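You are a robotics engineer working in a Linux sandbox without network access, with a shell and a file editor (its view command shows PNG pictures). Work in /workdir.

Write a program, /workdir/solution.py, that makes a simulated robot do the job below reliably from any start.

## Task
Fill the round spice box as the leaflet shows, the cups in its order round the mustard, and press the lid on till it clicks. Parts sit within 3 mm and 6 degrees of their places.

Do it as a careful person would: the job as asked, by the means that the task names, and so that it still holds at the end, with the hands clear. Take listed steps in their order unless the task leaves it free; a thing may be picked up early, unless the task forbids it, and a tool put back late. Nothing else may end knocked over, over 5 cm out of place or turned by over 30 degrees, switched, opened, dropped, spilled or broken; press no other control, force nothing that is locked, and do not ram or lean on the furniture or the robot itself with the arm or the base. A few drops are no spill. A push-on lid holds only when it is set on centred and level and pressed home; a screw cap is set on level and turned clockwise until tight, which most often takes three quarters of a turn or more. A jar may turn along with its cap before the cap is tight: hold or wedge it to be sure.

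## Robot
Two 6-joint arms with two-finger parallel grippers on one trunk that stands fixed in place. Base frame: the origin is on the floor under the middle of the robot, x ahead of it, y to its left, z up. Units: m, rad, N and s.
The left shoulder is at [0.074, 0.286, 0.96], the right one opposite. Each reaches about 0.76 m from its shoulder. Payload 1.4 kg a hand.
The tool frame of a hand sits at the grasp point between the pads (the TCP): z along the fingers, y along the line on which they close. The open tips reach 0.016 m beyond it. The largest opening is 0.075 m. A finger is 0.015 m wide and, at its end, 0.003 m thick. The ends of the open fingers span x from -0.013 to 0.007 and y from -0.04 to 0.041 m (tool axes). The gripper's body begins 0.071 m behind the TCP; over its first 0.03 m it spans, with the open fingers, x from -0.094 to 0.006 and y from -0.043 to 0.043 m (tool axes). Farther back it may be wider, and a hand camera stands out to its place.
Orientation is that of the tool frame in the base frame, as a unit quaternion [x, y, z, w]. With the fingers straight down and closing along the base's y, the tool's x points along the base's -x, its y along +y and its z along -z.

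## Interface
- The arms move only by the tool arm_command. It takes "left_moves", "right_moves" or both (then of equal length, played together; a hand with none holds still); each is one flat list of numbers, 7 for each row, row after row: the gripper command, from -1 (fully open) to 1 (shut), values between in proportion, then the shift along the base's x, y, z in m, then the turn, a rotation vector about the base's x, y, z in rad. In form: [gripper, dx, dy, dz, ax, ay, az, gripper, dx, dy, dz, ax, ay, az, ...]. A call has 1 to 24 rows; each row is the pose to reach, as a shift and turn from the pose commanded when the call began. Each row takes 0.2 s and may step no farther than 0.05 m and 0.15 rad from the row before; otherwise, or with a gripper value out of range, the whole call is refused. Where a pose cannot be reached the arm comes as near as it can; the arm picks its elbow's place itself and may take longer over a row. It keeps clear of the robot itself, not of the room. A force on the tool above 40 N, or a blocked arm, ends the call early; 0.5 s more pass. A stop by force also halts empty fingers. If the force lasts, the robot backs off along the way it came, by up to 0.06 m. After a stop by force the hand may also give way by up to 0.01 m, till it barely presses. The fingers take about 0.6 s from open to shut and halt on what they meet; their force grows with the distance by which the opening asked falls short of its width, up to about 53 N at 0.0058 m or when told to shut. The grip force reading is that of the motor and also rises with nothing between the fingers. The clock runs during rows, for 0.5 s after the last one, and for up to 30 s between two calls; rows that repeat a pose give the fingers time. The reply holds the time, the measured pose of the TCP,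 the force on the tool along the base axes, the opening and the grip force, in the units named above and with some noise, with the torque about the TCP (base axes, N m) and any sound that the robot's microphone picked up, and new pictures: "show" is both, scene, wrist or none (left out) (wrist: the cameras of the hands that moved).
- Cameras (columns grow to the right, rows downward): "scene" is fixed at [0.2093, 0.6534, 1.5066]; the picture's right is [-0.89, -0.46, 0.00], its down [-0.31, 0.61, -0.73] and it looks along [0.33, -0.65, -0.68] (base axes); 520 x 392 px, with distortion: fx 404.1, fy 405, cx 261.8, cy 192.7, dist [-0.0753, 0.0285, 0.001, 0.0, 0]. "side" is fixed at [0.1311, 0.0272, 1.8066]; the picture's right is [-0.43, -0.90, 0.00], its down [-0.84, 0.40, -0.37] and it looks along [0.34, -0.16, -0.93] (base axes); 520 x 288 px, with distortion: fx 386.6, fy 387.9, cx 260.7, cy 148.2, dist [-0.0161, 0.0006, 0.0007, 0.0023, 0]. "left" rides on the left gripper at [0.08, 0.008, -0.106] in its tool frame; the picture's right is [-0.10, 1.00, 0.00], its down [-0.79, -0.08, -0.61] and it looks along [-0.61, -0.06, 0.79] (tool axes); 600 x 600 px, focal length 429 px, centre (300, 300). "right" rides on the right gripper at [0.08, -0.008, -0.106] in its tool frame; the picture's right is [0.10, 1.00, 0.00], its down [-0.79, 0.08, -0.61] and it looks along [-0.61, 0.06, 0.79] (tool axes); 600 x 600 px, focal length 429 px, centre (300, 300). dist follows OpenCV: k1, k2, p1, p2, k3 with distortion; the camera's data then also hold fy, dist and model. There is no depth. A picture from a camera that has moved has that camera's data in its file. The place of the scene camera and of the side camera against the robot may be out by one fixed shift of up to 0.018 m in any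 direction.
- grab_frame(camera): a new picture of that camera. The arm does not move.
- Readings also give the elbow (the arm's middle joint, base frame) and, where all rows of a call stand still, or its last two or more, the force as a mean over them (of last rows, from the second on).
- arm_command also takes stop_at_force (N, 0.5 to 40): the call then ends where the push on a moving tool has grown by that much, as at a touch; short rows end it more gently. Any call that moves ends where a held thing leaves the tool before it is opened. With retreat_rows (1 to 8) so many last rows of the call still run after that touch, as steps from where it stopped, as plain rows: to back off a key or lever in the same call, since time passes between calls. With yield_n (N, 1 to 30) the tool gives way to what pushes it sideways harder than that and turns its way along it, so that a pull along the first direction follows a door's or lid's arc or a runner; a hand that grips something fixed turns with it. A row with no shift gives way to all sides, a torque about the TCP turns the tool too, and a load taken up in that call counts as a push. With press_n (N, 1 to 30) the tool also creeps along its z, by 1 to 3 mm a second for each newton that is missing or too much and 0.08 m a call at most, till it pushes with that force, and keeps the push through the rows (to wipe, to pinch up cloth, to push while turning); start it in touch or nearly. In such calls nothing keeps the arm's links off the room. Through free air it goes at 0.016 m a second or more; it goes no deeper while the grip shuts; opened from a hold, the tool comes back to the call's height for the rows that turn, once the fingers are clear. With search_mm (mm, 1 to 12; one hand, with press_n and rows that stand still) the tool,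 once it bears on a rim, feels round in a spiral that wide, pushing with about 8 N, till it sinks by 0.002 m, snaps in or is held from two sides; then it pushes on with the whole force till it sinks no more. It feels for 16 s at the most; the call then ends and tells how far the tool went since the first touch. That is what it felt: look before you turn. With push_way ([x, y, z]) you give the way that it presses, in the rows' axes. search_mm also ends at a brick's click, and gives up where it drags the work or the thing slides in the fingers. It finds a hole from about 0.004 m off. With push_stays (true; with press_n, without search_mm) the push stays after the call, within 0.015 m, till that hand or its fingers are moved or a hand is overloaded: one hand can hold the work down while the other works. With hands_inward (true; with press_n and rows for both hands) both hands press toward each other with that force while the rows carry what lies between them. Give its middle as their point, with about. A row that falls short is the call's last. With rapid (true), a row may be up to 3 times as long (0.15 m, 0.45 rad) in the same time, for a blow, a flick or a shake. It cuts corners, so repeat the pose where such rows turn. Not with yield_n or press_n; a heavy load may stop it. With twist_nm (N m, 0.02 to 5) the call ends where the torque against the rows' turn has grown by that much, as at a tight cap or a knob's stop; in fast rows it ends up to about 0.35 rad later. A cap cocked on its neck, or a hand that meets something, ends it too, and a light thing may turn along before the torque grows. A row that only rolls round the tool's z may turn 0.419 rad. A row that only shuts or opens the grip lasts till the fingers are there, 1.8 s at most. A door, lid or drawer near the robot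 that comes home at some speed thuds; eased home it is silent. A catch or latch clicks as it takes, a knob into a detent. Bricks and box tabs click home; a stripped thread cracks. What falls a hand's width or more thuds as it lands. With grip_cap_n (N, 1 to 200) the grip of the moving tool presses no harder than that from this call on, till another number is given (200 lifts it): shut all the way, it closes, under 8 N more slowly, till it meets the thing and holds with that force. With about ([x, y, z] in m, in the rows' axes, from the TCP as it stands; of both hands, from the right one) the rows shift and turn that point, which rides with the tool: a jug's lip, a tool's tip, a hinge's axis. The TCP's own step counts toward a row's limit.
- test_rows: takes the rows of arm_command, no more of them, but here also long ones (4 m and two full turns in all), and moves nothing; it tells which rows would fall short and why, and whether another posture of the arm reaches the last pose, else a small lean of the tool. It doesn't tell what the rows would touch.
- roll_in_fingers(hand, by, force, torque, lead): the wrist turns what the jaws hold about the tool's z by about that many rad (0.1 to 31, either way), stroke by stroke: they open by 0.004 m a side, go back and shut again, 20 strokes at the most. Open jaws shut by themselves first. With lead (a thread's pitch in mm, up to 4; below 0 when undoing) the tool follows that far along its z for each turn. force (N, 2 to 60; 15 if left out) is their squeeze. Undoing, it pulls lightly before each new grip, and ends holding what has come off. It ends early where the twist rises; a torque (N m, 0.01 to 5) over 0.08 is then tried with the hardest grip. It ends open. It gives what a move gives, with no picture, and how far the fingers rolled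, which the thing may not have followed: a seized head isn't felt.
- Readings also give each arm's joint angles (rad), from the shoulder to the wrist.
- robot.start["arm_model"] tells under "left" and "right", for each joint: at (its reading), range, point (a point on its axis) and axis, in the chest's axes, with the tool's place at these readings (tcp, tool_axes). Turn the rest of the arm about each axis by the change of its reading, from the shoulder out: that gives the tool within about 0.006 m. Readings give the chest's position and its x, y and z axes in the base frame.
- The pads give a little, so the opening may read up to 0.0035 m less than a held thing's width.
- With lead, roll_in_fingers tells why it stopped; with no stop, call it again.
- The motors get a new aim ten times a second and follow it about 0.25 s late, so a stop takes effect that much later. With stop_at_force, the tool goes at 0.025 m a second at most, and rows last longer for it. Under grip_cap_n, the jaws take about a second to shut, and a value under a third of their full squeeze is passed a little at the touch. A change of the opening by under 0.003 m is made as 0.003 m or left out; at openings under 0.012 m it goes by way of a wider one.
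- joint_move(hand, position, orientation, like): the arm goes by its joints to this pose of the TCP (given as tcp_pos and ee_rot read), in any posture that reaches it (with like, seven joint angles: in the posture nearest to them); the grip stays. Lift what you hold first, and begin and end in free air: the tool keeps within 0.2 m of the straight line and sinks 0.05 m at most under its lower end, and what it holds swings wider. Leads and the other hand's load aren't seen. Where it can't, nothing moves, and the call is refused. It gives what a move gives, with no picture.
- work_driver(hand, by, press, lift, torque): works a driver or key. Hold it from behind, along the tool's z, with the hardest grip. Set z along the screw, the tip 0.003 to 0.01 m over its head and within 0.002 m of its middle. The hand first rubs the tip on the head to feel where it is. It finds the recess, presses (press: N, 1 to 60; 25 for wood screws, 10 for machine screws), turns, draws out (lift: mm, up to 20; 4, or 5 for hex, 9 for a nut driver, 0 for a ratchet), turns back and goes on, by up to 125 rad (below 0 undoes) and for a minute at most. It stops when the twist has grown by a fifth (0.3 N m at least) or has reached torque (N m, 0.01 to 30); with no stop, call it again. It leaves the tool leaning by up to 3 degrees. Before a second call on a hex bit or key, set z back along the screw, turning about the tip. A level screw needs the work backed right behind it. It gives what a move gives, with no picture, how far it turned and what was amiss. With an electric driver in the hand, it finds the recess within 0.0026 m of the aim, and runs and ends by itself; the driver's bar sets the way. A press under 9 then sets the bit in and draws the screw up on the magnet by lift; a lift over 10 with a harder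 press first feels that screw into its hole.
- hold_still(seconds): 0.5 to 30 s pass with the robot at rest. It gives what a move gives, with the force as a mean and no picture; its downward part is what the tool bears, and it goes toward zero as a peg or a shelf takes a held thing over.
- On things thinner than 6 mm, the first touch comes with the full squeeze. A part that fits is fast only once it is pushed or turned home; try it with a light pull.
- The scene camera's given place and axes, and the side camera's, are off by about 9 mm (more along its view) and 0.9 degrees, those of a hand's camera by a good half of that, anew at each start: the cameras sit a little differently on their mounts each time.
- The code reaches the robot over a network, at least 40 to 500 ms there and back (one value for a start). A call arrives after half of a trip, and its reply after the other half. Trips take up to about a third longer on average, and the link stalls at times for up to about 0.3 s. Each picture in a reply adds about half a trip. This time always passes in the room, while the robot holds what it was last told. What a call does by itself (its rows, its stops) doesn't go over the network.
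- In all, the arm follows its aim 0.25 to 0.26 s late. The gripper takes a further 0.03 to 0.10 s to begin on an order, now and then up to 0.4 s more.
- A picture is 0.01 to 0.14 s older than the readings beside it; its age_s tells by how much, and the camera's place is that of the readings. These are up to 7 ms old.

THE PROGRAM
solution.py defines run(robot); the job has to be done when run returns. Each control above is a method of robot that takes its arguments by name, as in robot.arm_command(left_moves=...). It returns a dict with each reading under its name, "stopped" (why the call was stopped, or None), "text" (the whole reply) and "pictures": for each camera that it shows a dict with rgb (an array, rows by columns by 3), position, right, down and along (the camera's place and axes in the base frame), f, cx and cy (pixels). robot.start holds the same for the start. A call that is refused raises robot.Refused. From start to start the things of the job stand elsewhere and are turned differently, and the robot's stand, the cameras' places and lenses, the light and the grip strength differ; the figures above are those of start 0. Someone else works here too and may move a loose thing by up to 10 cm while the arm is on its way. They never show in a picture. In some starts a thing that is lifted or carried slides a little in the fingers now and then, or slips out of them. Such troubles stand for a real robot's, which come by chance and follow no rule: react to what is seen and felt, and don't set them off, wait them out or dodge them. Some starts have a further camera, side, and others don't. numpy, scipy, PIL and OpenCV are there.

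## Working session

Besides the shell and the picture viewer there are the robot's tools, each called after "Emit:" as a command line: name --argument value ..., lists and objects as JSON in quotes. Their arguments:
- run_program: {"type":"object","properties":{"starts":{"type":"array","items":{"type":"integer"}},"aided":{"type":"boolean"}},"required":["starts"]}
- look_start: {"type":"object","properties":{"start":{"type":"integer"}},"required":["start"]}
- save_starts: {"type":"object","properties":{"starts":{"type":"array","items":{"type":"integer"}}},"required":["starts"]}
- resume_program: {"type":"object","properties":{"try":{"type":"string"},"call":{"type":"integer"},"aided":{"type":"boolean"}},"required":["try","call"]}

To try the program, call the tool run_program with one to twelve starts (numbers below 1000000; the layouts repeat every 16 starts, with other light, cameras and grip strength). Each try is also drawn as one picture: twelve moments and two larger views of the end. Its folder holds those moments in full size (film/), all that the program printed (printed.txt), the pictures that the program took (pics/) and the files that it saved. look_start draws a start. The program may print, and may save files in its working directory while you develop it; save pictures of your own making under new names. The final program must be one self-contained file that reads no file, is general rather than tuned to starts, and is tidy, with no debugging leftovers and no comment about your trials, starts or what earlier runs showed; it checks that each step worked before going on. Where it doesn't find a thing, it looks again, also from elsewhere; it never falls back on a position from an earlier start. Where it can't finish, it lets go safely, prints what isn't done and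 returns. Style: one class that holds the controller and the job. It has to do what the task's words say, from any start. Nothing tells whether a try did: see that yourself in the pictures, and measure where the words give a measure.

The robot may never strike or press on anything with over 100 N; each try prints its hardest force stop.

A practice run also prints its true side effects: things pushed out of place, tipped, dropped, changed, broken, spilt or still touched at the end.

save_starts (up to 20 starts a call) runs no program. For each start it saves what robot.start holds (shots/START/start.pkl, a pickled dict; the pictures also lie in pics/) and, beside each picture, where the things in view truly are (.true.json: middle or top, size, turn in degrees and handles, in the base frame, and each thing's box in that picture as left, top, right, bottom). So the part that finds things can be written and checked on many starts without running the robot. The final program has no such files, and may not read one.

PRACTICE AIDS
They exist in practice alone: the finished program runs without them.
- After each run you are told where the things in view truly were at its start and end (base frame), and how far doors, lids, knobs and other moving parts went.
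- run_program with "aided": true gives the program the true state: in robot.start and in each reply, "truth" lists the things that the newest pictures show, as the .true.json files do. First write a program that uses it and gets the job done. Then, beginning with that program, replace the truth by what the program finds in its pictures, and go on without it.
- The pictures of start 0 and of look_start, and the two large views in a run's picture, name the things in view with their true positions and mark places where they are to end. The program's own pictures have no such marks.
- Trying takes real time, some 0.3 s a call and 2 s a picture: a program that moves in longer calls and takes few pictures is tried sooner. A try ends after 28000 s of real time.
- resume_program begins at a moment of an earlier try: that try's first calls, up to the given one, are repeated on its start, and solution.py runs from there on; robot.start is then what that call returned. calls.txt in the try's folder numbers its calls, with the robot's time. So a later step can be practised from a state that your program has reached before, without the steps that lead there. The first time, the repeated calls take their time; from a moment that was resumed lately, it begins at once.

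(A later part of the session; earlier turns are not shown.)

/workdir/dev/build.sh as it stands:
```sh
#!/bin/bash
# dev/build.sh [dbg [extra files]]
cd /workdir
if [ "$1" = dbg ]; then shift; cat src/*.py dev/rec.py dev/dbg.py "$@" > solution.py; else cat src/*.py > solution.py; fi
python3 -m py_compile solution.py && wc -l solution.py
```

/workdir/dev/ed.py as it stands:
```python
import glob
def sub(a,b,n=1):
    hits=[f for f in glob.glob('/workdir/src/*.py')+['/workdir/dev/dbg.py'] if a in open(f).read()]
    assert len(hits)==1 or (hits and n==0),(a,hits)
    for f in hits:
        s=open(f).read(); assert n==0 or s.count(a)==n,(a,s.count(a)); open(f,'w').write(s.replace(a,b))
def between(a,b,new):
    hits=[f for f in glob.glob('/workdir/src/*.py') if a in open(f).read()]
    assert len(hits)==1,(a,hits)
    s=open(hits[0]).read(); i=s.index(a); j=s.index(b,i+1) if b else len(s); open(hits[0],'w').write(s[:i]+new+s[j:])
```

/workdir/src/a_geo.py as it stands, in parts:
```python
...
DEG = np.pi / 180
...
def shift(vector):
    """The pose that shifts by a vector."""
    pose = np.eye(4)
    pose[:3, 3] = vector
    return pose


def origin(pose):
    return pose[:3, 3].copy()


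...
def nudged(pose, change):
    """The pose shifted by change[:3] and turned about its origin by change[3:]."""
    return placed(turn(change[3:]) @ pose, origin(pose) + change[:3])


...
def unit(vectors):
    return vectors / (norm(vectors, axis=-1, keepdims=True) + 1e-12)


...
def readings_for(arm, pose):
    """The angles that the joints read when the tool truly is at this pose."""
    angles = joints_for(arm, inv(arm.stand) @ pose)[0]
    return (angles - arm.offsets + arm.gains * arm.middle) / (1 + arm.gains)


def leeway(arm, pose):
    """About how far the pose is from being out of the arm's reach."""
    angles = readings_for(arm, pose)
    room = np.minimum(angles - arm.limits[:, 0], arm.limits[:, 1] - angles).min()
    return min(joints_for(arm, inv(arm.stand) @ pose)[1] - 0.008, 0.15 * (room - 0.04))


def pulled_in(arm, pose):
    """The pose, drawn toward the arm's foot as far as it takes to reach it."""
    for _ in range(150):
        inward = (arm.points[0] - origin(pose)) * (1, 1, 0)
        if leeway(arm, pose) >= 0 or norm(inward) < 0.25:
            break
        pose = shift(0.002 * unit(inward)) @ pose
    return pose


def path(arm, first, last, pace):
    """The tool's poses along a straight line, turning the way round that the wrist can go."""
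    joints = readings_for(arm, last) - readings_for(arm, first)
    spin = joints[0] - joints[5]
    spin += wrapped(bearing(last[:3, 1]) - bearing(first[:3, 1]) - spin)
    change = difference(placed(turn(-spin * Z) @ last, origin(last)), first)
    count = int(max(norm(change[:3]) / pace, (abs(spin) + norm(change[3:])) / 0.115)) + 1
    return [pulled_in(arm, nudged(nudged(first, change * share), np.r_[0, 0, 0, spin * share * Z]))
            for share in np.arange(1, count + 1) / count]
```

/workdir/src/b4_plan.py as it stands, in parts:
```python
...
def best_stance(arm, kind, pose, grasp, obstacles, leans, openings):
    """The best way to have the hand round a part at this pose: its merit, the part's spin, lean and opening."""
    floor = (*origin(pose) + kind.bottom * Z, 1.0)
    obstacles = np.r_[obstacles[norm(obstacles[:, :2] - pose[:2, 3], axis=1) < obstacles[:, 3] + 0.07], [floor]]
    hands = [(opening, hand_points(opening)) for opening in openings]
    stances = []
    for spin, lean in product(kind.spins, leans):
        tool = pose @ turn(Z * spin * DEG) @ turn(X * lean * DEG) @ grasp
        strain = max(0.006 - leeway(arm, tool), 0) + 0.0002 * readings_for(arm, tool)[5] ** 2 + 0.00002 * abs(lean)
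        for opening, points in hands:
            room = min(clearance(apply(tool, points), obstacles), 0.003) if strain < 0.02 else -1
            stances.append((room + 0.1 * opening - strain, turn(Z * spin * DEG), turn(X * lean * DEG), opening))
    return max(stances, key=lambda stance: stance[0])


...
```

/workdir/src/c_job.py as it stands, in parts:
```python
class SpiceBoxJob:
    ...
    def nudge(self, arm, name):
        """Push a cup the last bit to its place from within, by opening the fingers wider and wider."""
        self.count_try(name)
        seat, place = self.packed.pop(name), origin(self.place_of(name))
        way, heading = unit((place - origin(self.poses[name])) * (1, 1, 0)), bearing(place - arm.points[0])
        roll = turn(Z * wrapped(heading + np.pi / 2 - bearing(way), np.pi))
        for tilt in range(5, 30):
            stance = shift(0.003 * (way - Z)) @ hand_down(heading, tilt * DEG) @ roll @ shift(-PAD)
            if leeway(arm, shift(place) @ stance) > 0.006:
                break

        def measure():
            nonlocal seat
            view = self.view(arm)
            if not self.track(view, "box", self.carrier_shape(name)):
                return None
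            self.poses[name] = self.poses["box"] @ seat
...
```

```bash
cd /workdir; cat dev/plantest.py | cut -c1-200; cat > tmp/edit4.py <<'E'
import sys; sys.path.insert(0,'/workdir/dev')
from ed import *
between('def pulled_in(arm, pose):','def path(','''def pulled_in(arm, pose):
    """The pose, tilted a little and then drawn toward the arm's foot, as far as it takes to reach it."""
    for step in range(150):
        inward = (arm.points[0] - origin(pose)) * (1, 1, 0)
        if leeway(arm, pose) >= 0 or norm(inward) < 0.25:
            break
        if step < 6:
            pose = nudged(pose, np.r_[0, 0, 0, 0.5 * DEG * np.cross(Z, unit(inward))])
        else:
            pose = shift(0.002 * unit(inward)) @ pose
    return pose


''')
sub('''        strain = max(0.006 - leeway(arm, tool), 0) + 0.0002 * readings_for(arm, tool)[5] ** 2 + 0.00002 * abs(lean)
''','''        stretch = max(0.006 - leeway(arm, shift(0.045 * Z) @ tool), 0)
        strain = stretch + 0.0002 * readings_for(arm, tool)[5] ** 2 + 0.00002 * abs(lean)
''')
sub('leeway(arm, shift(place) @ stance) > 0.006','leeway(arm, shift(place + 0.04 * Z) @ stance) > 0.006')
E
python3 dev/plantest.py 188 11 3 9 2>&1 | cut -c1-250; python3 tmp/edit4.py; python3 dev/plantest.py 188 11 3 9 2>&1 | cut -c1-250
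```

```text
import sys; sys.path.insert(0,'/workdir/dev')
from dv import *
import json,time
def desc(arm,T,op,obs):
    h=wrapped(bearing(T[:3,1])-np.pi/2-bearing(origin(T)-arm.points[0]))/DEG
    return '%4d l%3d c%4.1f'%(h,leeway(arm,T)*1000,min(9,clearance(apply(T,hand_points(op)),obs)*1000))
for s in map(int,sys.argv[2:]):
    st=pickle.load(open(f'shots/{s}/start.pkl','rb')); T={}
    for f in glob.glob(f'shots/{s}/pics/*.true.json'):
        t=json.load(open(f)); t=t if isinstance(t,list) else t['things']
        k=[a for a in t if a['name']=='cinnamon stick']
        if len(k)==2: T[STICKS[0]],T[STICKS[1]]=k
        for a in t: T[a['name']]=a
    g=lambda n:[t for k,t in T.items() if k.startswith(n)][0]
    P={n:shift(g(n)['centre']+.018*Z) for n in CUPS}
    for n in STICKS: P[n]=shift(T[n]['centre'])@turn(Z*T[n]['yaw']*DEG)
    P['spoon']=shift(g('little')['centre'])@turn(Z*g('little')['yaw']*DEG)
    P['plate']=shift(g('inner')['centre']-.002*Z)@turn(Z*(g('inner')['yaw']-90)*DEG); P['lid']=shift(g('spice box lid')['centre']-.029*Z)
    R,Lf=read_arm(st,'right'),read_arm(st,'left')
    b=np.array([.415,g('round')['centre'][1],.788]); box=shift(b)@turn(Z*(float(sys.argv[1])*DEG+bearing(b-R.points[0]))); P['box']=box
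    print(s,b)
    for n in PLACES:
        arm=Lf if n in('plate','lid') else R; k=KINDS[n]; t0=time.time()
        obs=np.vstack([posts_at(KINDS[m],p) for m,p in P.items() if m!=n]); pl=(P['plate'] if n in SLOTS else box)@PLACES[n]
        p=plan_transfer(arm,k,P[n],pl,obs)
        print('  %-12s tilt %2d op %.3f'%(n,round(np.arccos(-p.held[2,2])/DEG),p.opening),desc(arm,P[n]@p.take,p.opening,obs),'|',desc(arm,pl@inv(p.held),k.openings[-1],obs),'%.1fs'%(time.time()-t0));
11 [0.41 0.05 0.79]
  mustard      tilt  5 op 0.070   -1 l 61 c 9.0 |   23 l  6 c 9.0 0.5s
  urad dal     tilt 20 op 0.070   -3 l 21 c 9.0 |  -49 l 83 c 2.2 0.5s
  chilli       tilt 20 op 0.070    1 l100 c 9.0 |   48 l 34 c 1.9 0.5s
  turmeric     tilt 20 op 0.070   -3 l153 c 9.0 |   -7 l 20 c 1.9 0.4s
  chana dal    tilt 20 op 0.070    3 l130 c 9.0 |  -63 l 13 c 1.9 0.5s
  fennel       tilt 10 op 0.070   -3 l 87 c 9.0 |   58 l 42 c 1.6 0.5s
  cumin        tilt  5 op 0.070   -2 l134 c 9.0 |    8 l 56 c-0.6 0.5s
  plate        tilt  5 op 0.034  -47 l135 c 9.0 |   37 l 67 c 9.0 0.1s
  spoon        tilt 20 op 0.013  -89 l  7 c 9.0 |  -81 l 35 c 2.0 0.1s
  first stick  tilt 15 op 0.030   79 l 15 c 9.0 |   41 l 12 c 3.9 0.1s
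  second stick tilt 10 op 0.030   89 l 20 c 9.0 |  -26 l  5 c 3.9 0.1s
  lid          tilt 15 op 0.050   -1 l 17 c 9.0 |   -2 l 99 c 9.0 0.1s
3 [0.41 0.06 0.79]
  mustard      tilt  5 op 0.070   -1 l 61 c 9.0 |  -52 l  7 c 9.0 0.5s
  urad dal     tilt 20 op 0.070   -3 l 21 c 9.0 |  -49 l 78 c 2.2 0.5s
  chilli       tilt 20 op 0.070    1 l101 c 9.0 |   48 l 29 c 1.9 0.5s
  turmeric     tilt 20 op 0.070   -3 l153 c 9.0 |   -7 l 15 c 1.9 0.4s
  chana dal    tilt 20 op 0.070    3 l130 c 9.0 |  -63 l  8 c 1.9 0.4s
  fennel       tilt 10 op 0.070   -3 l 87 c 9.0 |   58 l 37 c 1.6 0.5s
  cumin        tilt  5 op 0.070   -2 l134 c 9.0 |    8 l 52 c-0.6 0.4s
  plate        tilt  5 op 0.034  -40 l135 c 9.0 |   47 l 73 c 9.0 0.1s
  spoon        tilt 20 op 0.013  -89 l  7 c 9.0 |  -81 l 31 c 2.0 0.1s
  first stick  tilt 15 op 0.030   79 l 15 c 9.0 |   41 l  7 c 3.9 0.1s
  second stick tilt 15 op 0.030   89 l 20 c 9.0 |  -26 l 20 c 3.9 0.1s
  lid          tilt 15 op 0.050   -2 l 12 c 9.0 |   -2 l103 c 9.0 0.1s
9 [ 0.41 -0.04  0.79]
  mustard      tilt  5 op 0.070    2 l 67 c 9.0 |    0 l 62 c 9.0 0.5s
  urad dal     tilt 15 op 0.070   -1 l 18 c 9.0 |  -42 l128 c 1.1 0.5s
  chilli       tilt 20 op 0.070   -3 l122 c 9.0 |   47 l 92 c 1.9 0.5s
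  turmeric     tilt 20 op 0.070    1 l133 c 9.0 |   -7 l 78 c 1.9 0.5s
  chana dal    tilt 20 op 0.070    2 l124 c 9.0 |  -62 l 70 c 1.9 0.5s
  fennel       tilt 10 op 0.070    0 l 77 c 9.0 |   59 l 99 c 1.6 0.6s
  cumin        tilt  5 op 0.070    3 l129 c 9.0 |    9 l114 c-0.6 0.5s
  plate        tilt  5 op 0.034  -32 l126 c 9.0 |   38 l 10 c 9.0 0.2s
  spoon        tilt 25 op 0.013   96 l 15 c 9.0 |   97 l 91 c 2.0 0.1s
  first stick  tilt  0 op 0.030   87 l 17 c 9.0 |   42 l 21 c 4.0 0.1s
  second stick tilt  0 op 0.030  -82 l  9 c 9.0 |  -26 l 24 c 4.0 0.1s
  lid          tilt 15 op 0.050    0 l 26 c 9.0 |   -2 l 44 c 9.0 0.1s
11 [0.41 0.05 0.79]
  mustard      tilt 10 op 0.070   -1 l 83 c 9.0 |    0 l 26 c 9.0 0.5s
  urad dal     tilt 20 op 0.070   -3 l 21 c 9.0 |  -49 l 83 c 2.2 0.5s
  chilli       tilt 20 op 0.070    1 l100 c 9.0 |   48 l 34 c 1.9 0.5s
  turmeric     tilt 20 op 0.070   -3 l153 c 9.0 |   -7 l 20 c 1.9 0.4s
  chana dal    tilt 25 op 0.070    3 l114 c 9.0 |  -63 l 22 c 1.4 0.4s
  fennel       tilt 10 op 0.070   -3 l 87 c 9.0 |   58 l 42 c 1.6 0.5s
  cumin        tilt  5 op 0.070   -2 l134 c 9.0 |    8 l 56 c-0.6 0.5s
  plate        tilt  5 op 0.034  -47 l135 c 9.0 |   37 l 67 c 9.0 0.1s
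  spoon        tilt 15 op 0.013  -89 l 13 c 9.0 |  -81 l 42 c 2.0 0.1s
  first stick  tilt 20 op 0.030   79 l 18 c 9.0 |   41 l 28 c 3.8 0.1s
  second stick tilt 15 op 0.030   89 l 20 c 9.0 |  -26 l 25 c 3.9 0.1s
  lid          tilt 15 op 0.050   -1 l 17 c 9.0 |   -2 l 99 c 9.0 0.1s
3 [0.41 0.06 0.79]
  mustard      tilt 10 op 0.070   -1 l 83 c 9.0 |    0 l 21 c 9.0 0.5s
  urad dal     tilt 20 op 0.070   -3 l 21 c 9.0 |  -49 l 78 c 2.2 0.5s
  chilli       tilt 20 op 0.070    1 l101 c 9.0 |   48 l 29 c 1.9 0.5s
  turmeric     tilt 20 op 0.070   -3 l153 c 9.0 |   -7 l 15 c 1.9 0.4s
  chana dal    tilt 25 op 0.070    3 l114 c 9.0 |  -63 l 17 c 1.4 0.4s
  fennel       tilt 10 op 0.070   -3 l 87 c 9.0 |   58 l 37 c 1.6 0.6s
  cumin        tilt  5 op 0.070   -2 l134 c 9.0 |    8 l 52 c-0.6 0.5s
  plate        tilt  5 op 0.034  -40 l135 c 9.0 |   47 l 73 c 9.0 0.2s
  spoon        tilt 15 op 0.013  -89 l 13 c 9.0 |  -81 l 37 c 2.0 0.1s
  first stick  tilt 20 op 0.030   79 l 19 c 9.0 |   41 l 24 c 3.8 0.1s
  second stick tilt 15 op 0.030   89 l 20 c 9.0 |  -26 l 20 c 3.9 0.1s
  lid          tilt 20 op 0.050   -2 l 34 c 9.0 |   -2 l124 c 9.0 0.1s
9 [ 0.41 -0.04  0.79]
  mustard      tilt  5 op 0.070    2 l 67 c 9.0 |    0 l 62 c 9.0 0.5s
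  urad dal     tilt 15 op 0.070   -1 l 18 c 9.0 |  -42 l128 c 1.1 0.6s
  chilli       tilt 20 op 0.070   -3 l122 c 9.0 |   47 l 92 c 1.9 0.5s
  turmeric     tilt 20 op 0.070    1 l133 c 9.0 |   -7 l 78 c 1.9 0.5s
  chana dal    tilt 20 op 0.070    2 l124 c 9.0 |  -62 l 70 c 1.9 0.5s
  fennel       tilt 10 op 0.070    0 l 77 c 9.0 |   59 l 99 c 1.6 0.6s
  cumin        tilt  5 op 0.070    3 l129 c 9.0 |    9 l114 c-0.6 0.5s
  plate        tilt  5 op 0.034   -2 l123 c 9.0 |   68 l 19 c 9.0 0.2s
  spoon        tilt 25 op 0.013   96 l 15 c 9.0 |   97 l 91 c 2.0 0.1s
  first stick  tilt  0 op 0.030   87 l 17 c 9.0 |   42 l 21 c 4.0 0.1s
  second stick tilt  0 op 0.030   97 l 21 c 9.0 |  -26 l 24 c 4.0 0.1s
  lid          tilt 15 op 0.050    0 l 26 c 9.0 |   -2 l 44 c 9.0 0.1s
```

```bash
cd /workdir; dev/build.sh dbg; df -h . | tail -1; du -sh runs
```

```text
1316 solution.py
/dev/vda        252G  5.3G   76G   7% /
3.6G	runs
```

Emit:
run_program --starts '[208,209,216,218,220,221,222,223,211,210]' --aided true

```text
start 208: the program ran to its end; ended at 1192 s after 516 calls; force stops 0; side effects: none; picture: runs/029_start208/film.png
truly, at the start (base frame, m): round spice box middle [0.57, -0.033, 0.764], turned -90.0 degrees; mustard cup middle [0.492, -0.33, 0.762], turned -91.0 degrees; turmeric cup middle [0.408, -0.229, 0.762], turned -91.0 degrees; chilli powder cup middle [0.493, -0.23, 0.762], turned -91.0 degrees; urad dal cup middle [0.578, -0.231, 0.762], turned -91.0 degrees; cumin cup middle [0.406, -0.429, 0.762], turned -91.0 degrees; fennel cup middle [0.491, -0.43, 0.762], turned -91.0 degrees; chana dal cup middle [0.407, -0.329, 0.762], turned -91.0 degrees; inner plate middle [0.441, 0.182, 0.755], turned -88.0 degrees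; cinnamon stick middle [0.563, -0.306, 0.751], turned -91.0 degrees; cinnamon stick middle [0.562, -0.396, 0.751], turned -91.0 degrees; little spice spoon middle [0.622, -0.407, 0.754], turned -91.0 degrees; spice box lid middle [0.589, 0.321, 0.773], turned -88.0 degrees; blue tray middle [0.518, 0.254, 0.747], turned -88.0 degrees; navy tray middle [0.517, -0.33, 0.747], turned -91.0 degrees; dishcloth middle [0.556, -0.647, 0.759], its own corners [[0.514, -0.624, 0.741], [0.511, -0.703, 0.747], [0.653, -0.694, 0.742], [0.7, -0.572, 0.741]], 27% lying open
truly, at the end (base frame, m): round spice box middle [0.421, -0.027, 0.764], turned -89.0 degrees; mustard cup middle [0.421, -0.027, 0.762], turned -54.0 degrees; turmeric cup middle [0.459, 0.007, 0.762], turned -62.0 degrees; chilli powder cup middle [0.41, 0.023, 0.762], turned -12.0 degrees; urad dal cup middle [0.374, -0.012, 0.762], turned -107.0 degrees; cumin cup middle [0.384, -0.062, 0.762], turned -26.0 degrees; fennel cup middle [0.433, -0.075, 0.762], turned 12.0 degrees; chana dal cup middle [0.469, -0.041, 0.762], turned 56.0 degrees; inner plate middle [0.421, -0.027, 0.792], turned -49.0 degrees; cinnamon stick middle [0.413, 0.015, 0.792], turned -169.0 degrees; cinnamon stick middle [0.461, -0.041, 0.792], turned 72.0 degrees; little spice spoon middle [0.39, -0.055, 0.789], turned -47.0 degrees; spice box lid middle [0.421, -0.027, 0.803], turned -135.0 degrees; blue tray middle [0.518, 0.254, 0.747], turned -88.0 degrees; navy tray middle [0.517, -0.33, 0.747], turned -91.0 degrees; dishcloth middle [0.556, -0.647, 0.759], its own corners [[0.514, -0.624, 0.741], [0.511, -0.703, 0.747], [0.653, -0.694, 0.742], [0.7, -0.572, 0.741]], 27% lying open

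start 209: the program ran to its end; ended at 1449 s after 626 calls; force stops 0; side effects: none; picture: runs/029_start209/film.png
truly, at the start (base frame, m): round spice box middle [0.559, 0.05, 0.764], turned -75.0 degrees; mustard cup middle [0.492, -0.255, 0.762], turned -89.0 degrees; turmeric cup middle [0.405, -0.157, 0.762], turned -89.0 degrees; chilli powder cup middle [0.49, -0.155, 0.762], turned -89.0 degrees; urad dal cup middle [0.575, -0.154, 0.762], turned -89.0 degrees; cumin cup middle [0.409, -0.357, 0.762], turned -89.0 degrees; fennel cup middle [0.494, -0.355, 0.762], turned -89.0 degrees; chana dal cup middle [0.407, -0.257, 0.762], turned -89.0 degrees; inner plate middle [0.437, 0.273, 0.755], turned -86.0 degrees; cinnamon stick middle [0.562, -0.229, 0.751], turned -89.0 degrees; cinnamon stick middle [0.563, -0.319, 0.751], turned -89.0 degrees; little spice spoon middle [0.624, -0.328, 0.754], turned -89.0 degrees; spice box lid middle [0.582, 0.414, 0.773], turned -86.0 degrees; dishcloth middle [0.556, -0.547, 0.759], its own corners [[0.514, -0.524, 0.741], [0.511, -0.603, 0.747], [0.653, -0.594, 0.742], [0.7, -0.472, 0.741]], 27% lying open; blue tray middle [0.512, 0.346, 0.747], turned -86.0 degrees; navy tray middle [0.517, -0.255, 0.747], turned -89.0 degrees
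truly, at the end (base frame, m): round spice box middle [0.422, 0.052, 0.764], turned -76.0 degrees; mustard cup middle [0.423, 0.051, 0.762], turned -103.0 degrees; turmeric cup middle [0.453, 0.092, 0.762], turned -73.0 degrees; chilli powder cup middle [0.404, 0.099, 0.762], turned -9.0 degrees; urad dal cup middle [0.373, 0.059, 0.762], turned -112.0 degrees; cumin cup middle [0.392, 0.012, 0.762], turned -22.0 degrees; fennel cup middle [0.443, 0.005, 0.762], turned 15.0 degrees; chana dal cup middle [0.472, 0.045, 0.762], turned -121.0 degrees; inner plate middle [0.422, 0.052, 0.792], turned -39.0 degrees; cinnamon stick middle [0.408, 0.091, 0.792], turned -159.0 degrees; cinnamon stick middle [0.464, 0.047, 0.792], turned 81.0 degrees; little spice spoon middle [0.396, 0.02, 0.789], turned -40.0 degrees; spice box lid middle [0.422, 0.052, 0.803], turned -134.0 degrees; blue tray middle [0.512, 0.346, 0.747], turned -86.0 degrees; navy tray middle [0.517, -0.255, 0.747], turned -89.0 degrees; dishcloth middle [0.556, -0.547, 0.759], its own corners [[0.514, -0.524, 0.741], [0.511, -0.603, 0.747], [0.653, -0.594, 0.742], [0.7, -0.472, 0.741]], 27% lying open

start 216: the program ran to its end; ended at 444 s after 199 calls; force stops 0; side effects: none; picture: runs/029_start216/film.png
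truly, at the start (base frame, m): round spice box middle [0.548, -0.099, 0.764], turned -86.0 degrees; mustard cup middle [0.495, -0.366, 0.762], turned -90.0 degrees; turmeric cup middle [0.409, -0.267, 0.762], turned -90.0 degrees; chilli powder cup middle [0.494, -0.266, 0.762], turned -90.0 degrees; urad dal cup middle [0.579, -0.266, 0.762], turned -90.0 degrees; cumin cup middle [0.41, -0.467, 0.762], turned -90.0 degrees; fennel cup middle [0.495, -0.466, 0.762], turned -90.0 degrees; chana dal cup middle [0.41, -0.367, 0.762], turned -90.0 degrees; inner plate middle [0.441, 0.109, 0.755], turned -86.0 degrees; cinnamon stick middle [0.565, -0.341, 0.751], turned -90.0 degrees; cinnamon stick middle [0.565, -0.431, 0.751], turned -90.0 degrees; little spice spoon middle [0.625, -0.441, 0.754], turned -90.0 degrees; spice box lid middle [0.585, 0.252, 0.773], turned -86.0 degrees; blue tray middle [0.516, 0.183, 0.747], turned -86.0 degrees; navy tray middle [0.52, -0.366, 0.747], turned -90.0 degrees; dishcloth middle [0.556, -0.697, 0.759], its own corners [[0.514, -0.674, 0.741], [0.511, -0.753, 0.747], [0.653, -0.744, 0.742], [0.7, -0.622, 0.741]], 27% lying open
truly, at the end (base frame, m): round spice box middle [0.352, -0.057, 0.764], turned -96.0 degrees; mustard cup middle [0.351, -0.058, 0.762], turned -54.0 degrees; turmeric cup middle [0.409, -0.267, 0.762], turned -90.0 degrees; chilli powder cup middle [0.494, -0.266, 0.762], turned -90.0 degrees; urad dal cup middle [0.492, -0.19, 0.766], turned -98.0 degrees; cumin cup middle [0.41, -0.467, 0.762], turned -90.0 degrees; fennel cup middle [0.495, -0.466, 0.762], turned -90.0 degrees; chana dal cup middle [0.41, -0.367, 0.762], turned -90.0 degrees; inner plate middle [0.438, 0.117, 0.755],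 turned -87.0 degrees; cinnamon stick middle [0.565, -0.341, 0.751], turned -90.0 degrees; cinnamon stick middle [0.565, -0.431, 0.751], turned -90.0 degrees; little spice spoon middle [0.625, -0.441, 0.754], turned -90.0 degrees; spice box lid middle [0.585, 0.257, 0.773], turned -87.0 degrees; blue tray middle [0.515, 0.189, 0.747], turned -87.0 degrees; navy tray middle [0.52, -0.366, 0.747], turned -90.0 degrees
Stopped: the urad dal cannot be found. Not done: urad dal, chilli, turmeric, chana dal, fennel, cumin, plate, spoon, first stick, second stick, lid

start 218: the program ran to its end; ended at 1159 s after 476 calls; force stops 0; side effects: none; picture: runs/029_start218/film.png
truly, at the start (base frame, m): round spice box middle [0.539, -0.007, 0.764], turned -101.0 degrees; mustard cup middle [0.49, -0.288, 0.762], turned -90.0 degrees; turmeric cup middle [0.404, -0.188, 0.762], turned -90.0 degrees; chilli powder cup middle [0.489, -0.188, 0.762], turned -90.0 degrees; urad dal cup middle [0.574, -0.187, 0.762], turned -90.0 degrees; cumin cup middle [0.405, -0.388, 0.762], turned -90.0 degrees; fennel cup middle [0.49, -0.388, 0.762], turned -90.0 degrees; chana dal cup middle [0.405, -0.288, 0.762], turned -90.0 degrees; inner plate middle [0.429, 0.243, 0.755], turned -88.0 degrees; cinnamon stick middle [0.56, -0.262, 0.751], turned -90.0 degrees; cinnamon stick middle [0.56, -0.352, 0.751], turned -90.0 degrees; little spice spoon middle [0.62, -0.362, 0.754], turned -90.0 degrees; spice box lid middle [0.579, 0.379, 0.773], turned -88.0 degrees; blue tray middle [0.507, 0.313, 0.747], turned -88.0 degrees; dishcloth middle [0.556, -0.597, 0.759], its own corners [[0.514, -0.574, 0.741], [0.511, -0.653, 0.747], [0.653, -0.644, 0.742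], [0.7, -0.522, 0.741]], 27% lying open; navy tray middle [0.515, -0.287, 0.747], turned -90.0 degrees
truly, at the end (base frame, m): round spice box middle [0.419, -0.004, 0.764], turned -99.0 degrees; mustard cup middle [0.419, -0.004, 0.762], turned -58.0 degrees; turmeric cup middle [0.453, 0.034, 0.762], turned -80.0 degrees; chilli powder cup middle [0.404, 0.044, 0.762], turned -12.0 degrees; urad dal cup middle [0.37, 0.007, 0.762], turned -111.0 degrees; cumin cup middle [0.384, -0.04, 0.762], turned -33.0 degrees; fennel cup middle [0.433, -0.052, 0.762], turned 11.0 degrees; chana dal cup middle [0.467, -0.014, 0.762], turned -125.0 degrees; inner plate middle [0.419, -0.004, 0.792], turned -44.0 degrees; cinnamon stick middle [0.406, 0.035, 0.792], turned -165.0 degrees; cinnamon stick middle [0.458, -0.016, 0.792], turned 77.0 degrees; little spice spoon middle [0.389, -0.033, 0.789], turned -47.0 degrees; spice box lid middle [0.419, -0.004, 0.803], turned -142.0 degrees; blue tray middle [0.507, 0.313, 0.747], turned -88.0 degrees; navy tray middle [0.515, -0.287, 0.747], turned -90.0 degrees; dishcloth middle [0.556, -0.597, 0.759], its own corners [[0.514, -0.574, 0.741], [0.511, -0.653, 0.747], [0.653, -0.644, 0.742], [0.7, -0.522, 0.741]], 27% lying open

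start 220: the program ran to its end; ended at 1462 s after 649 calls; force stops 0; side effects: none; picture: runs/029_start220/film.png
truly, at the start (base frame, m): round spice box middle [0.542, 0.007, 0.764], turned -59.0 degrees; mustard cup middle [0.492, -0.301, 0.762], turned -87.0 degrees; turmeric cup middle [0.401, -0.206, 0.762], turned -87.0 degrees; chilli powder cup middle [0.486, -0.201, 0.762], turned -87.0 degrees; urad dal cup middle [0.571, -0.196, 0.762], turned -87.0 degrees; cumin cup middle [0.413, -0.405, 0.762], turned -87.0 degrees; fennel cup middle [0.497, -0.401, 0.762], turned -87.0 degrees; chana dal cup middle [0.407, -0.306, 0.762], turned -87.0 degrees; inner plate middle [0.427, 0.249, 0.755], turned -93.0 degrees; cinnamon stick middle [0.56, -0.272, 0.751], turned -87.0 degrees; cinnamon stick middle [0.565, -0.362, 0.751], turned -87.0 degrees; little spice spoon middle [0.626, -0.368, 0.754], turned -87.0 degrees; spice box lid middle [0.589, 0.371, 0.773], turned -93.0 degrees; blue tray middle [0.511, 0.312, 0.747], turned -93.0 degrees; dishcloth middle [0.556, -0.597, 0.759], its own corners [[0.514, -0.574, 0.741], [0.511, -0.653, 0.747], [0.653, -0.644, 0.742], [0.7, -0.522, 0.741]], 27% lying open; navy tray middle [0.517, -0.299, 0.747], turned -87.0 degrees
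truly, at the end (base frame, m): round spice box middle [0.446, 0.0, 0.764], turned -59.0 degrees; mustard cup middle [0.445, 0.001, 0.762], turned -48.0 degrees; turmeric cup middle [0.481, 0.036, 0.762], turned -72.0 degrees; chilli powder cup middle [0.433, 0.05, 0.762], turned -12.0 degrees; urad dal cup middle [0.397, 0.013, 0.762], turned -108.0 degrees; cumin cup middle [0.41, -0.036, 0.762], turned -26.0 degrees; fennel cup middle [0.46, -0.049, 0.762], turned 19.0 degrees; chana dal cup middle [0.496, -0.013, 0.762], turned -124.0 degrees; inner plate middle [0.446, 0.001, 0.792], turned -45.0 degrees; cinnamon stick middle [0.436, 0.042, 0.792], turned -163.0 degrees; cinnamon stick middle [0.486, -0.01, 0.792], turned 75.0 degrees; little spice spoon middle [0.417, -0.028, 0.789], turned -45.0 degrees; spice box lid middle [0.446, 0.0, 0.803], turned -137.0 degrees; blue tray middle [0.511, 0.312, 0.747], turned -93.0 degrees; navy tray middle [0.517, -0.299, 0.747], turned -87.0 degrees; dishcloth middle [0.556, -0.597, 0.759], its own corners [[0.514, -0.574, 0.741], [0.511, -0.653, 0.747], [0.653, -0.644, 0.742], [0.7, -0.522, 0.741]], 27% lying open

start 221: the program ran to its end; ended at 1042 s after 480 calls; force stops 0; side effects: none; picture: runs/029_start221/film.png
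truly, at the start (base frame, m): round spice box middle [0.529, 0.054, 0.764], turned -72.0 degrees; mustard cup middle [0.494, -0.243, 0.762], turned -87.0 degrees; turmeric cup middle [0.405, -0.147, 0.762], turned -87.0 degrees; chilli powder cup middle [0.49, -0.143, 0.762], turned -87.0 degrees; urad dal cup middle [0.575, -0.14, 0.762], turned -87.0 degrees; cumin cup middle [0.414, -0.347, 0.762], turned -87.0 degrees; fennel cup middle [0.499, -0.343, 0.762], turned -87.0 degrees; chana dal cup middle [0.409, -0.247, 0.762], turned -87.0 degrees; inner plate middle [0.443, 0.289, 0.755], turned -89.0 degrees; cinnamon stick middle [0.563, -0.215, 0.751], turned -87.0 degrees; cinnamon stick middle [0.567, -0.305, 0.751], turned -87.0 degrees; little spice spoon middle [0.628, -0.312, 0.754], turned -87.0 degrees; spice box lid middle [0.594, 0.425, 0.773], turned -89.0 degrees; dishcloth middle [0.556, -0.547, 0.759], its own corners [[0.514, -0.524, 0.741], [0.511, -0.603, 0.747], [0.653, -0.594, 0.742], [0.7, -0.472, 0.741]], 27% lying open; blue tray middle [0.521, 0.359, 0.747], turned -89.0 degrees; navy tray middle [0.519, -0.242, 0.747], turned -87.0 degrees
truly, at the end (base frame, m): round spice box middle [0.431, 0.051, 0.764], turned -74.0 degrees; mustard cup middle [0.431, 0.051, 0.762], turned -49.0 degrees; turmeric cup middle [0.461, 0.091, 0.762], turned -87.0 degrees; chilli powder cup middle [0.411, 0.097, 0.762], turned -7.0 degrees; urad dal cup middle [0.381, 0.057, 0.762], turned -109.0 degrees; cumin cup middle [0.402, 0.011, 0.762], turned -26.0 degrees; fennel cup middle [0.453, 0.005, 0.762], turned 13.0 degrees; chana dal cup middle [0.481, 0.046, 0.762], turned -119.0 degrees; inner plate middle [0.431, 0.05, 0.792], turned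 -36.0 degrees; cinnamon stick middle [0.414, 0.088, 0.792], turned -156.0 degrees; cinnamon stick middle [0.471, 0.048, 0.792], turned 85.0 degrees; little spice spoon middle [0.406, 0.016, 0.789], turned -37.0 degrees; spice box lid middle [0.431, 0.051, 0.803], turned -135.0 degrees; blue tray middle [0.521, 0.359, 0.747], turned -89.0 degrees; navy tray middle [0.519, -0.242, 0.747], turned -87.0 degrees; dishcloth middle [0.556, -0.547, 0.759], its own corners [[0.514, -0.524, 0.741], [0.511, -0.603, 0.747], [0.653, -0.594, 0.742], [0.7, -0.472, 0.741]], 27% lying open

start 222: the program ran to its end; ended at 1522 s after 631 calls; force stops 0; side effects: none; picture: runs/029_start222/film.png
truly, at the start (base frame, m): round spice box middle [0.522, 0.093, 0.764], turned -90.0 degrees; mustard cup middle [0.495, -0.18, 0.762], turned -90.0 degrees; turmeric cup middle [0.41, -0.08, 0.762], turned -90.0 degrees; chilli powder cup middle [0.495, -0.08, 0.762], turned -90.0 degrees; urad dal cup middle [0.58, -0.08, 0.762], turned -90.0 degrees; cumin cup middle [0.41, -0.28, 0.762], turned -90.0 degrees; fennel cup middle [0.495, -0.28, 0.762], turned -90.0 degrees; chana dal cup middle [0.41, -0.18, 0.762], turned -90.0 degrees; inner plate middle [0.422, 0.311, 0.755], turned -92.0 degrees; cinnamon stick middle [0.565, -0.155, 0.751], turned -90.0 degrees; cinnamon stick middle [0.565, -0.245, 0.751], turned -90.0 degrees; little spice spoon middle [0.625, -0.255, 0.754], turned -90.0 degrees; spice box lid middle [0.581, 0.437, 0.773], turned -92.0 degrees; blue tray middle [0.505, 0.376, 0.747], turned -92.0 degrees; dishcloth middle [0.556, -0.497, 0.759], its own corners [[0.514, -0.474, 0.741], [0.511, -0.553, 0.747], [0.653, -0.544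, 0.742], [0.7, -0.422, 0.741]], 27% lying open; navy tray middle [0.52, -0.18, 0.747], turned -90.0 degrees
truly, at the end (base frame, m): round spice box middle [0.434, 0.09, 0.764], turned -89.0 degrees; mustard cup middle [0.433, 0.089, 0.762], turned -55.0 degrees; turmeric cup middle [0.457, 0.134, 0.762], turned -74.0 degrees; chilli powder cup middle [0.409, 0.133, 0.762], turned -24.0 degrees; urad dal cup middle [0.384, 0.089, 0.762], turned -115.0 degrees; cumin cup middle [0.41, 0.045, 0.762], turned -37.0 degrees; fennel cup middle [0.46, 0.046, 0.762], turned 19.0 degrees; chana dal cup middle [0.485, 0.091, 0.762], turned -118.0 degrees; inner plate middle [0.435, 0.09, 0.792], turned -29.0 degrees; cinnamon stick middle [0.413, 0.125, 0.792], turned -150.0 degrees; cinnamon stick middle [0.477, 0.091, 0.792], turned -89.0 degrees; little spice spoon middle [0.413, 0.053, 0.789], turned -30.0 degrees; spice box lid middle [0.434, 0.09, 0.803], turned -141.0 degrees; blue tray middle [0.505, 0.376, 0.747], turned -92.0 degrees; navy tray middle [0.52, -0.18, 0.747], turned -90.0 degrees; dishcloth middle [0.556, -0.497, 0.759], its own corners [[0.514, -0.474, 0.741], [0.511, -0.553, 0.747], [0.653, -0.544, 0.742], [0.7, -0.422, 0.741]], 27% lying open

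start 223: the program ran to its end; ended at 1163 s after 527 calls; force stops 0; side effects: none; picture: runs/029_start223/film.png
truly, at the start (base frame, m): round spice box middle [0.55, 0.007, 0.764], turned -91.0 degrees; mustard cup middle [0.489, -0.269, 0.762], turned -92.0 degrees; turmeric cup middle [0.408, -0.166, 0.762], turned -92.0 degrees; chilli powder cup middle [0.493, -0.17, 0.762], turned -92.0 degrees; urad dal cup middle [0.578, -0.173, 0.762], turned -92.0 degrees; cumin cup middle [0.4, -0.366, 0.762], turned -92.0 degrees; fennel cup middle [0.485, -0.369, 0.762], turned -92.0 degrees; chana dal cup middle [0.404, -0.266, 0.762], turned -92.0 degrees; inner plate middle [0.429, 0.25, 0.755], turned -95.0 degrees; cinnamon stick middle [0.56, -0.247, 0.751], turned -92.0 degrees; cinnamon stick middle [0.557, -0.337, 0.751], turned -92.0 degrees; little spice spoon middle [0.616, -0.349, 0.754], turned -92.0 degrees; spice box lid middle [0.593, 0.369, 0.773], turned -95.0 degrees; blue tray middle [0.514, 0.312, 0.747], turned -95.0 degrees; dishcloth middle [0.556, -0.597, 0.759], its own corners [[0.514, -0.574, 0.741], [0.511, -0.653, 0.747], [0.653, -0.644, 0.742], [0.7, -0.522, 0.741]], 27% lying open; navy tray middle [0.514, -0.27, 0.747], turned -92.0 degrees
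truly, at the end (base frame, m): round spice box middle [0.414, 0.012, 0.764], turned -92.0 degrees; mustard cup middle [0.414, 0.012, 0.762], turned -53.0 degrees; turmeric cup middle [0.446, 0.052, 0.762], turned -69.0 degrees; chilli powder cup middle [0.396, 0.058, 0.762], turned -10.0 degrees; urad dal cup middle [0.365, 0.02, 0.762], turned -107.0 degrees; cumin cup middle [0.383, -0.028, 0.762], turned -25.0 degrees; fennel cup middle [0.434, -0.034, 0.762], turned 20.0 degrees; chana dal cup middle [0.464, 0.005, 0.762], turned -116.0 degrees; inner plate middle [0.414, 0.012, 0.792], turned -39.0 degrees; cinnamon stick middle [0.4, 0.051, 0.792], turned -158.0 degrees; cinnamon stick middle [0.455, 0.006, 0.792], turned 82.0 degrees; little spice spoon middle [0.388, -0.02, 0.789], turned -36.0 degrees; spice box lid middle [0.414, 0.012, 0.803], turned -144.0 degrees; blue tray middle [0.514, 0.312, 0.747], turned -95.0 degrees; navy tray middle [0.514, -0.27, 0.747], turned -92.0 degrees; dishcloth middle [0.556, -0.597, 0.759], its own corners [[0.514, -0.574, 0.741], [0.511, -0.653, 0.747], [0.653, -0.644, 0.742], [0.7, -0.522, 0.741]], 27% lying open

start 211: the program ran to its end; ended at 1432 s after 576 calls; force stops 0; side effects: none; picture: runs/029_start211/film.png
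truly, at the start (base frame, m): round spice box middle [0.523, 0.056, 0.764], turned -91.0 degrees; mustard cup middle [0.495, -0.23, 0.762], turned -90.0 degrees; turmeric cup middle [0.41, -0.13, 0.762], turned -90.0 degrees; chilli powder cup middle [0.495, -0.13, 0.762], turned -90.0 degrees; urad dal cup middle [0.58, -0.13, 0.762], turned -90.0 degrees; cumin cup middle [0.41, -0.33, 0.762], turned -90.0 degrees; fennel cup middle [0.495, -0.33, 0.762], turned -90.0 degrees; chana dal cup middle [0.41, -0.23, 0.762], turned -90.0 degrees; inner plate middle [0.421, 0.287, 0.755], turned -92.0 degrees; cinnamon stick middle [0.565, -0.205, 0.751], turned -90.0 degrees; cinnamon stick middle [0.565, -0.295, 0.751], turned -90.0 degrees; little spice spoon middle [0.625, -0.305, 0.754], turned -90.0 degrees; spice box lid middle [0.579, 0.414, 0.773], turned -92.0 degrees; blue tray middle [0.503, 0.352, 0.747], turned -92.0 degrees; dishcloth middle [0.556, -0.547, 0.759], its own corners [[0.514, -0.524, 0.741], [0.511, -0.603, 0.747], [0.653, -0.594, 0.742], [0.7, -0.472, 0.741]], 27% lying open; navy tray middle [0.52, -0.23, 0.747], turned -90.0 degrees
truly, at the end (base frame, m): round spice box middle [0.439, 0.048, 0.764], turned -91.0 degrees; mustard cup middle [0.44, 0.047, 0.762], turned -51.0 degrees; turmeric cup middle [0.468, 0.089, 0.762], turned -71.0 degrees; chilli powder cup middle [0.417, 0.094, 0.762], turned -12.0 degrees; urad dal cup middle [0.389, 0.053, 0.762], turned -112.0 degrees; cumin cup middle [0.41, 0.006, 0.762], turned -27.0 degrees; fennel cup middle [0.461, 0.004, 0.762], turned 22.0 degrees; chana dal cup middle [0.49, 0.044, 0.762], turned -117.0 degrees; inner plate middle [0.439, 0.048, 0.792], turned -35.0 degrees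; cinnamon stick middle [0.421, 0.086, 0.792], turned -155.0 degrees; cinnamon stick middle [0.48, 0.046, 0.792], turned 86.0 degrees; little spice spoon middle [0.414, 0.012, 0.789], turned -36.0 degrees; spice box lid middle [0.439, 0.048, 0.803], turned -135.0 degrees; blue tray middle [0.503, 0.352, 0.747], turned -92.0 degrees; navy tray middle [0.52, -0.23, 0.747], turned -90.0 degrees; dishcloth middle [0.556, -0.547, 0.759], its own corners [[0.514, -0.524, 0.741], [0.511, -0.603, 0.747], [0.653, -0.594, 0.742], [0.7, -0.472, 0.741]], 27% lying open

start 210: the program ran to its end; ended at 1267 s after 578 calls; force stops 0; side effects: none; picture: runs/029_start210/film.png
truly, at the start (base frame, m): round spice box middle [0.55, 0.004, 0.764], turned -74.0 degrees; mustard cup middle [0.495, -0.28, 0.762], turned -90.0 degrees; turmeric cup middle [0.41, -0.18, 0.762], turned -90.0 degrees; chilli powder cup middle [0.495, -0.18, 0.762], turned -90.0 degrees; urad dal cup middle [0.58, -0.18, 0.762], turned -90.0 degrees; cumin cup middle [0.41, -0.38, 0.762], turned -90.0 degrees; fennel cup middle [0.495, -0.38, 0.762], turned -90.0 degrees; chana dal cup middle [0.41, -0.28, 0.762], turned -90.0 degrees; inner plate middle [0.436, 0.258, 0.755], turned -93.0 degrees; cinnamon stick middle [0.565, -0.255, 0.751], turned -90.0 degrees; cinnamon stick middle [0.565, -0.345, 0.751], turned -90.0 degrees; little spice spoon middle [0.625, -0.355, 0.754], turned -90.0 degrees; spice box lid middle [0.595, 0.383, 0.773], turned -93.0 degrees; navy tray middle [0.52, -0.28, 0.747], turned -90.0 degrees; blue tray middle [0.519, 0.322, 0.747], turned -93.0 degrees
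truly, at the end (base frame, m): round spice box middle [0.418, 0.008, 0.764], turned -77.0 degrees; mustard cup middle [0.418, 0.008, 0.762], turned -58.0 degrees; turmeric cup middle [0.451, 0.046, 0.762], turned -80.0 degrees; chilli powder cup middle [0.403, 0.056, 0.762], turned -12.0 degrees; urad dal cup middle [0.369, 0.018, 0.762], turned -110.0 degrees; cumin cup middle [0.385, -0.03, 0.762], turned -34.0 degrees; fennel cup middle [0.434, -0.04, 0.762], turned 11.0 degrees; chana dal cup middle [0.467, -0.003, 0.762], turned 52.0 degrees; inner plate middle [0.418, 0.007, 0.792], turned -43.0 degrees; cinnamon stick middle [0.406, 0.047, 0.792], turned -163.0 degrees; cinnamon stick middle [0.459, -0.003, 0.792], turned 77.0 degrees; little spice spoon middle [0.39, -0.024, 0.789], turned -42.0 degrees; spice box lid middle [0.418, 0.008, 0.803], turned -146.0 degrees; blue tray middle [0.519, 0.322, 0.747], turned -93.0 degrees; navy tray middle [0.52, -0.28, 0.747], turned -90.0 degrees; dishcloth middle [0.556, -0.597, 0.759], its own corners [[0.514, -0.574, 0.741], [0.511, -0.653, 0.747], [0.653, -0.644, 0.742], [0.7, -0.522, 0.741]], 27% lying open
```

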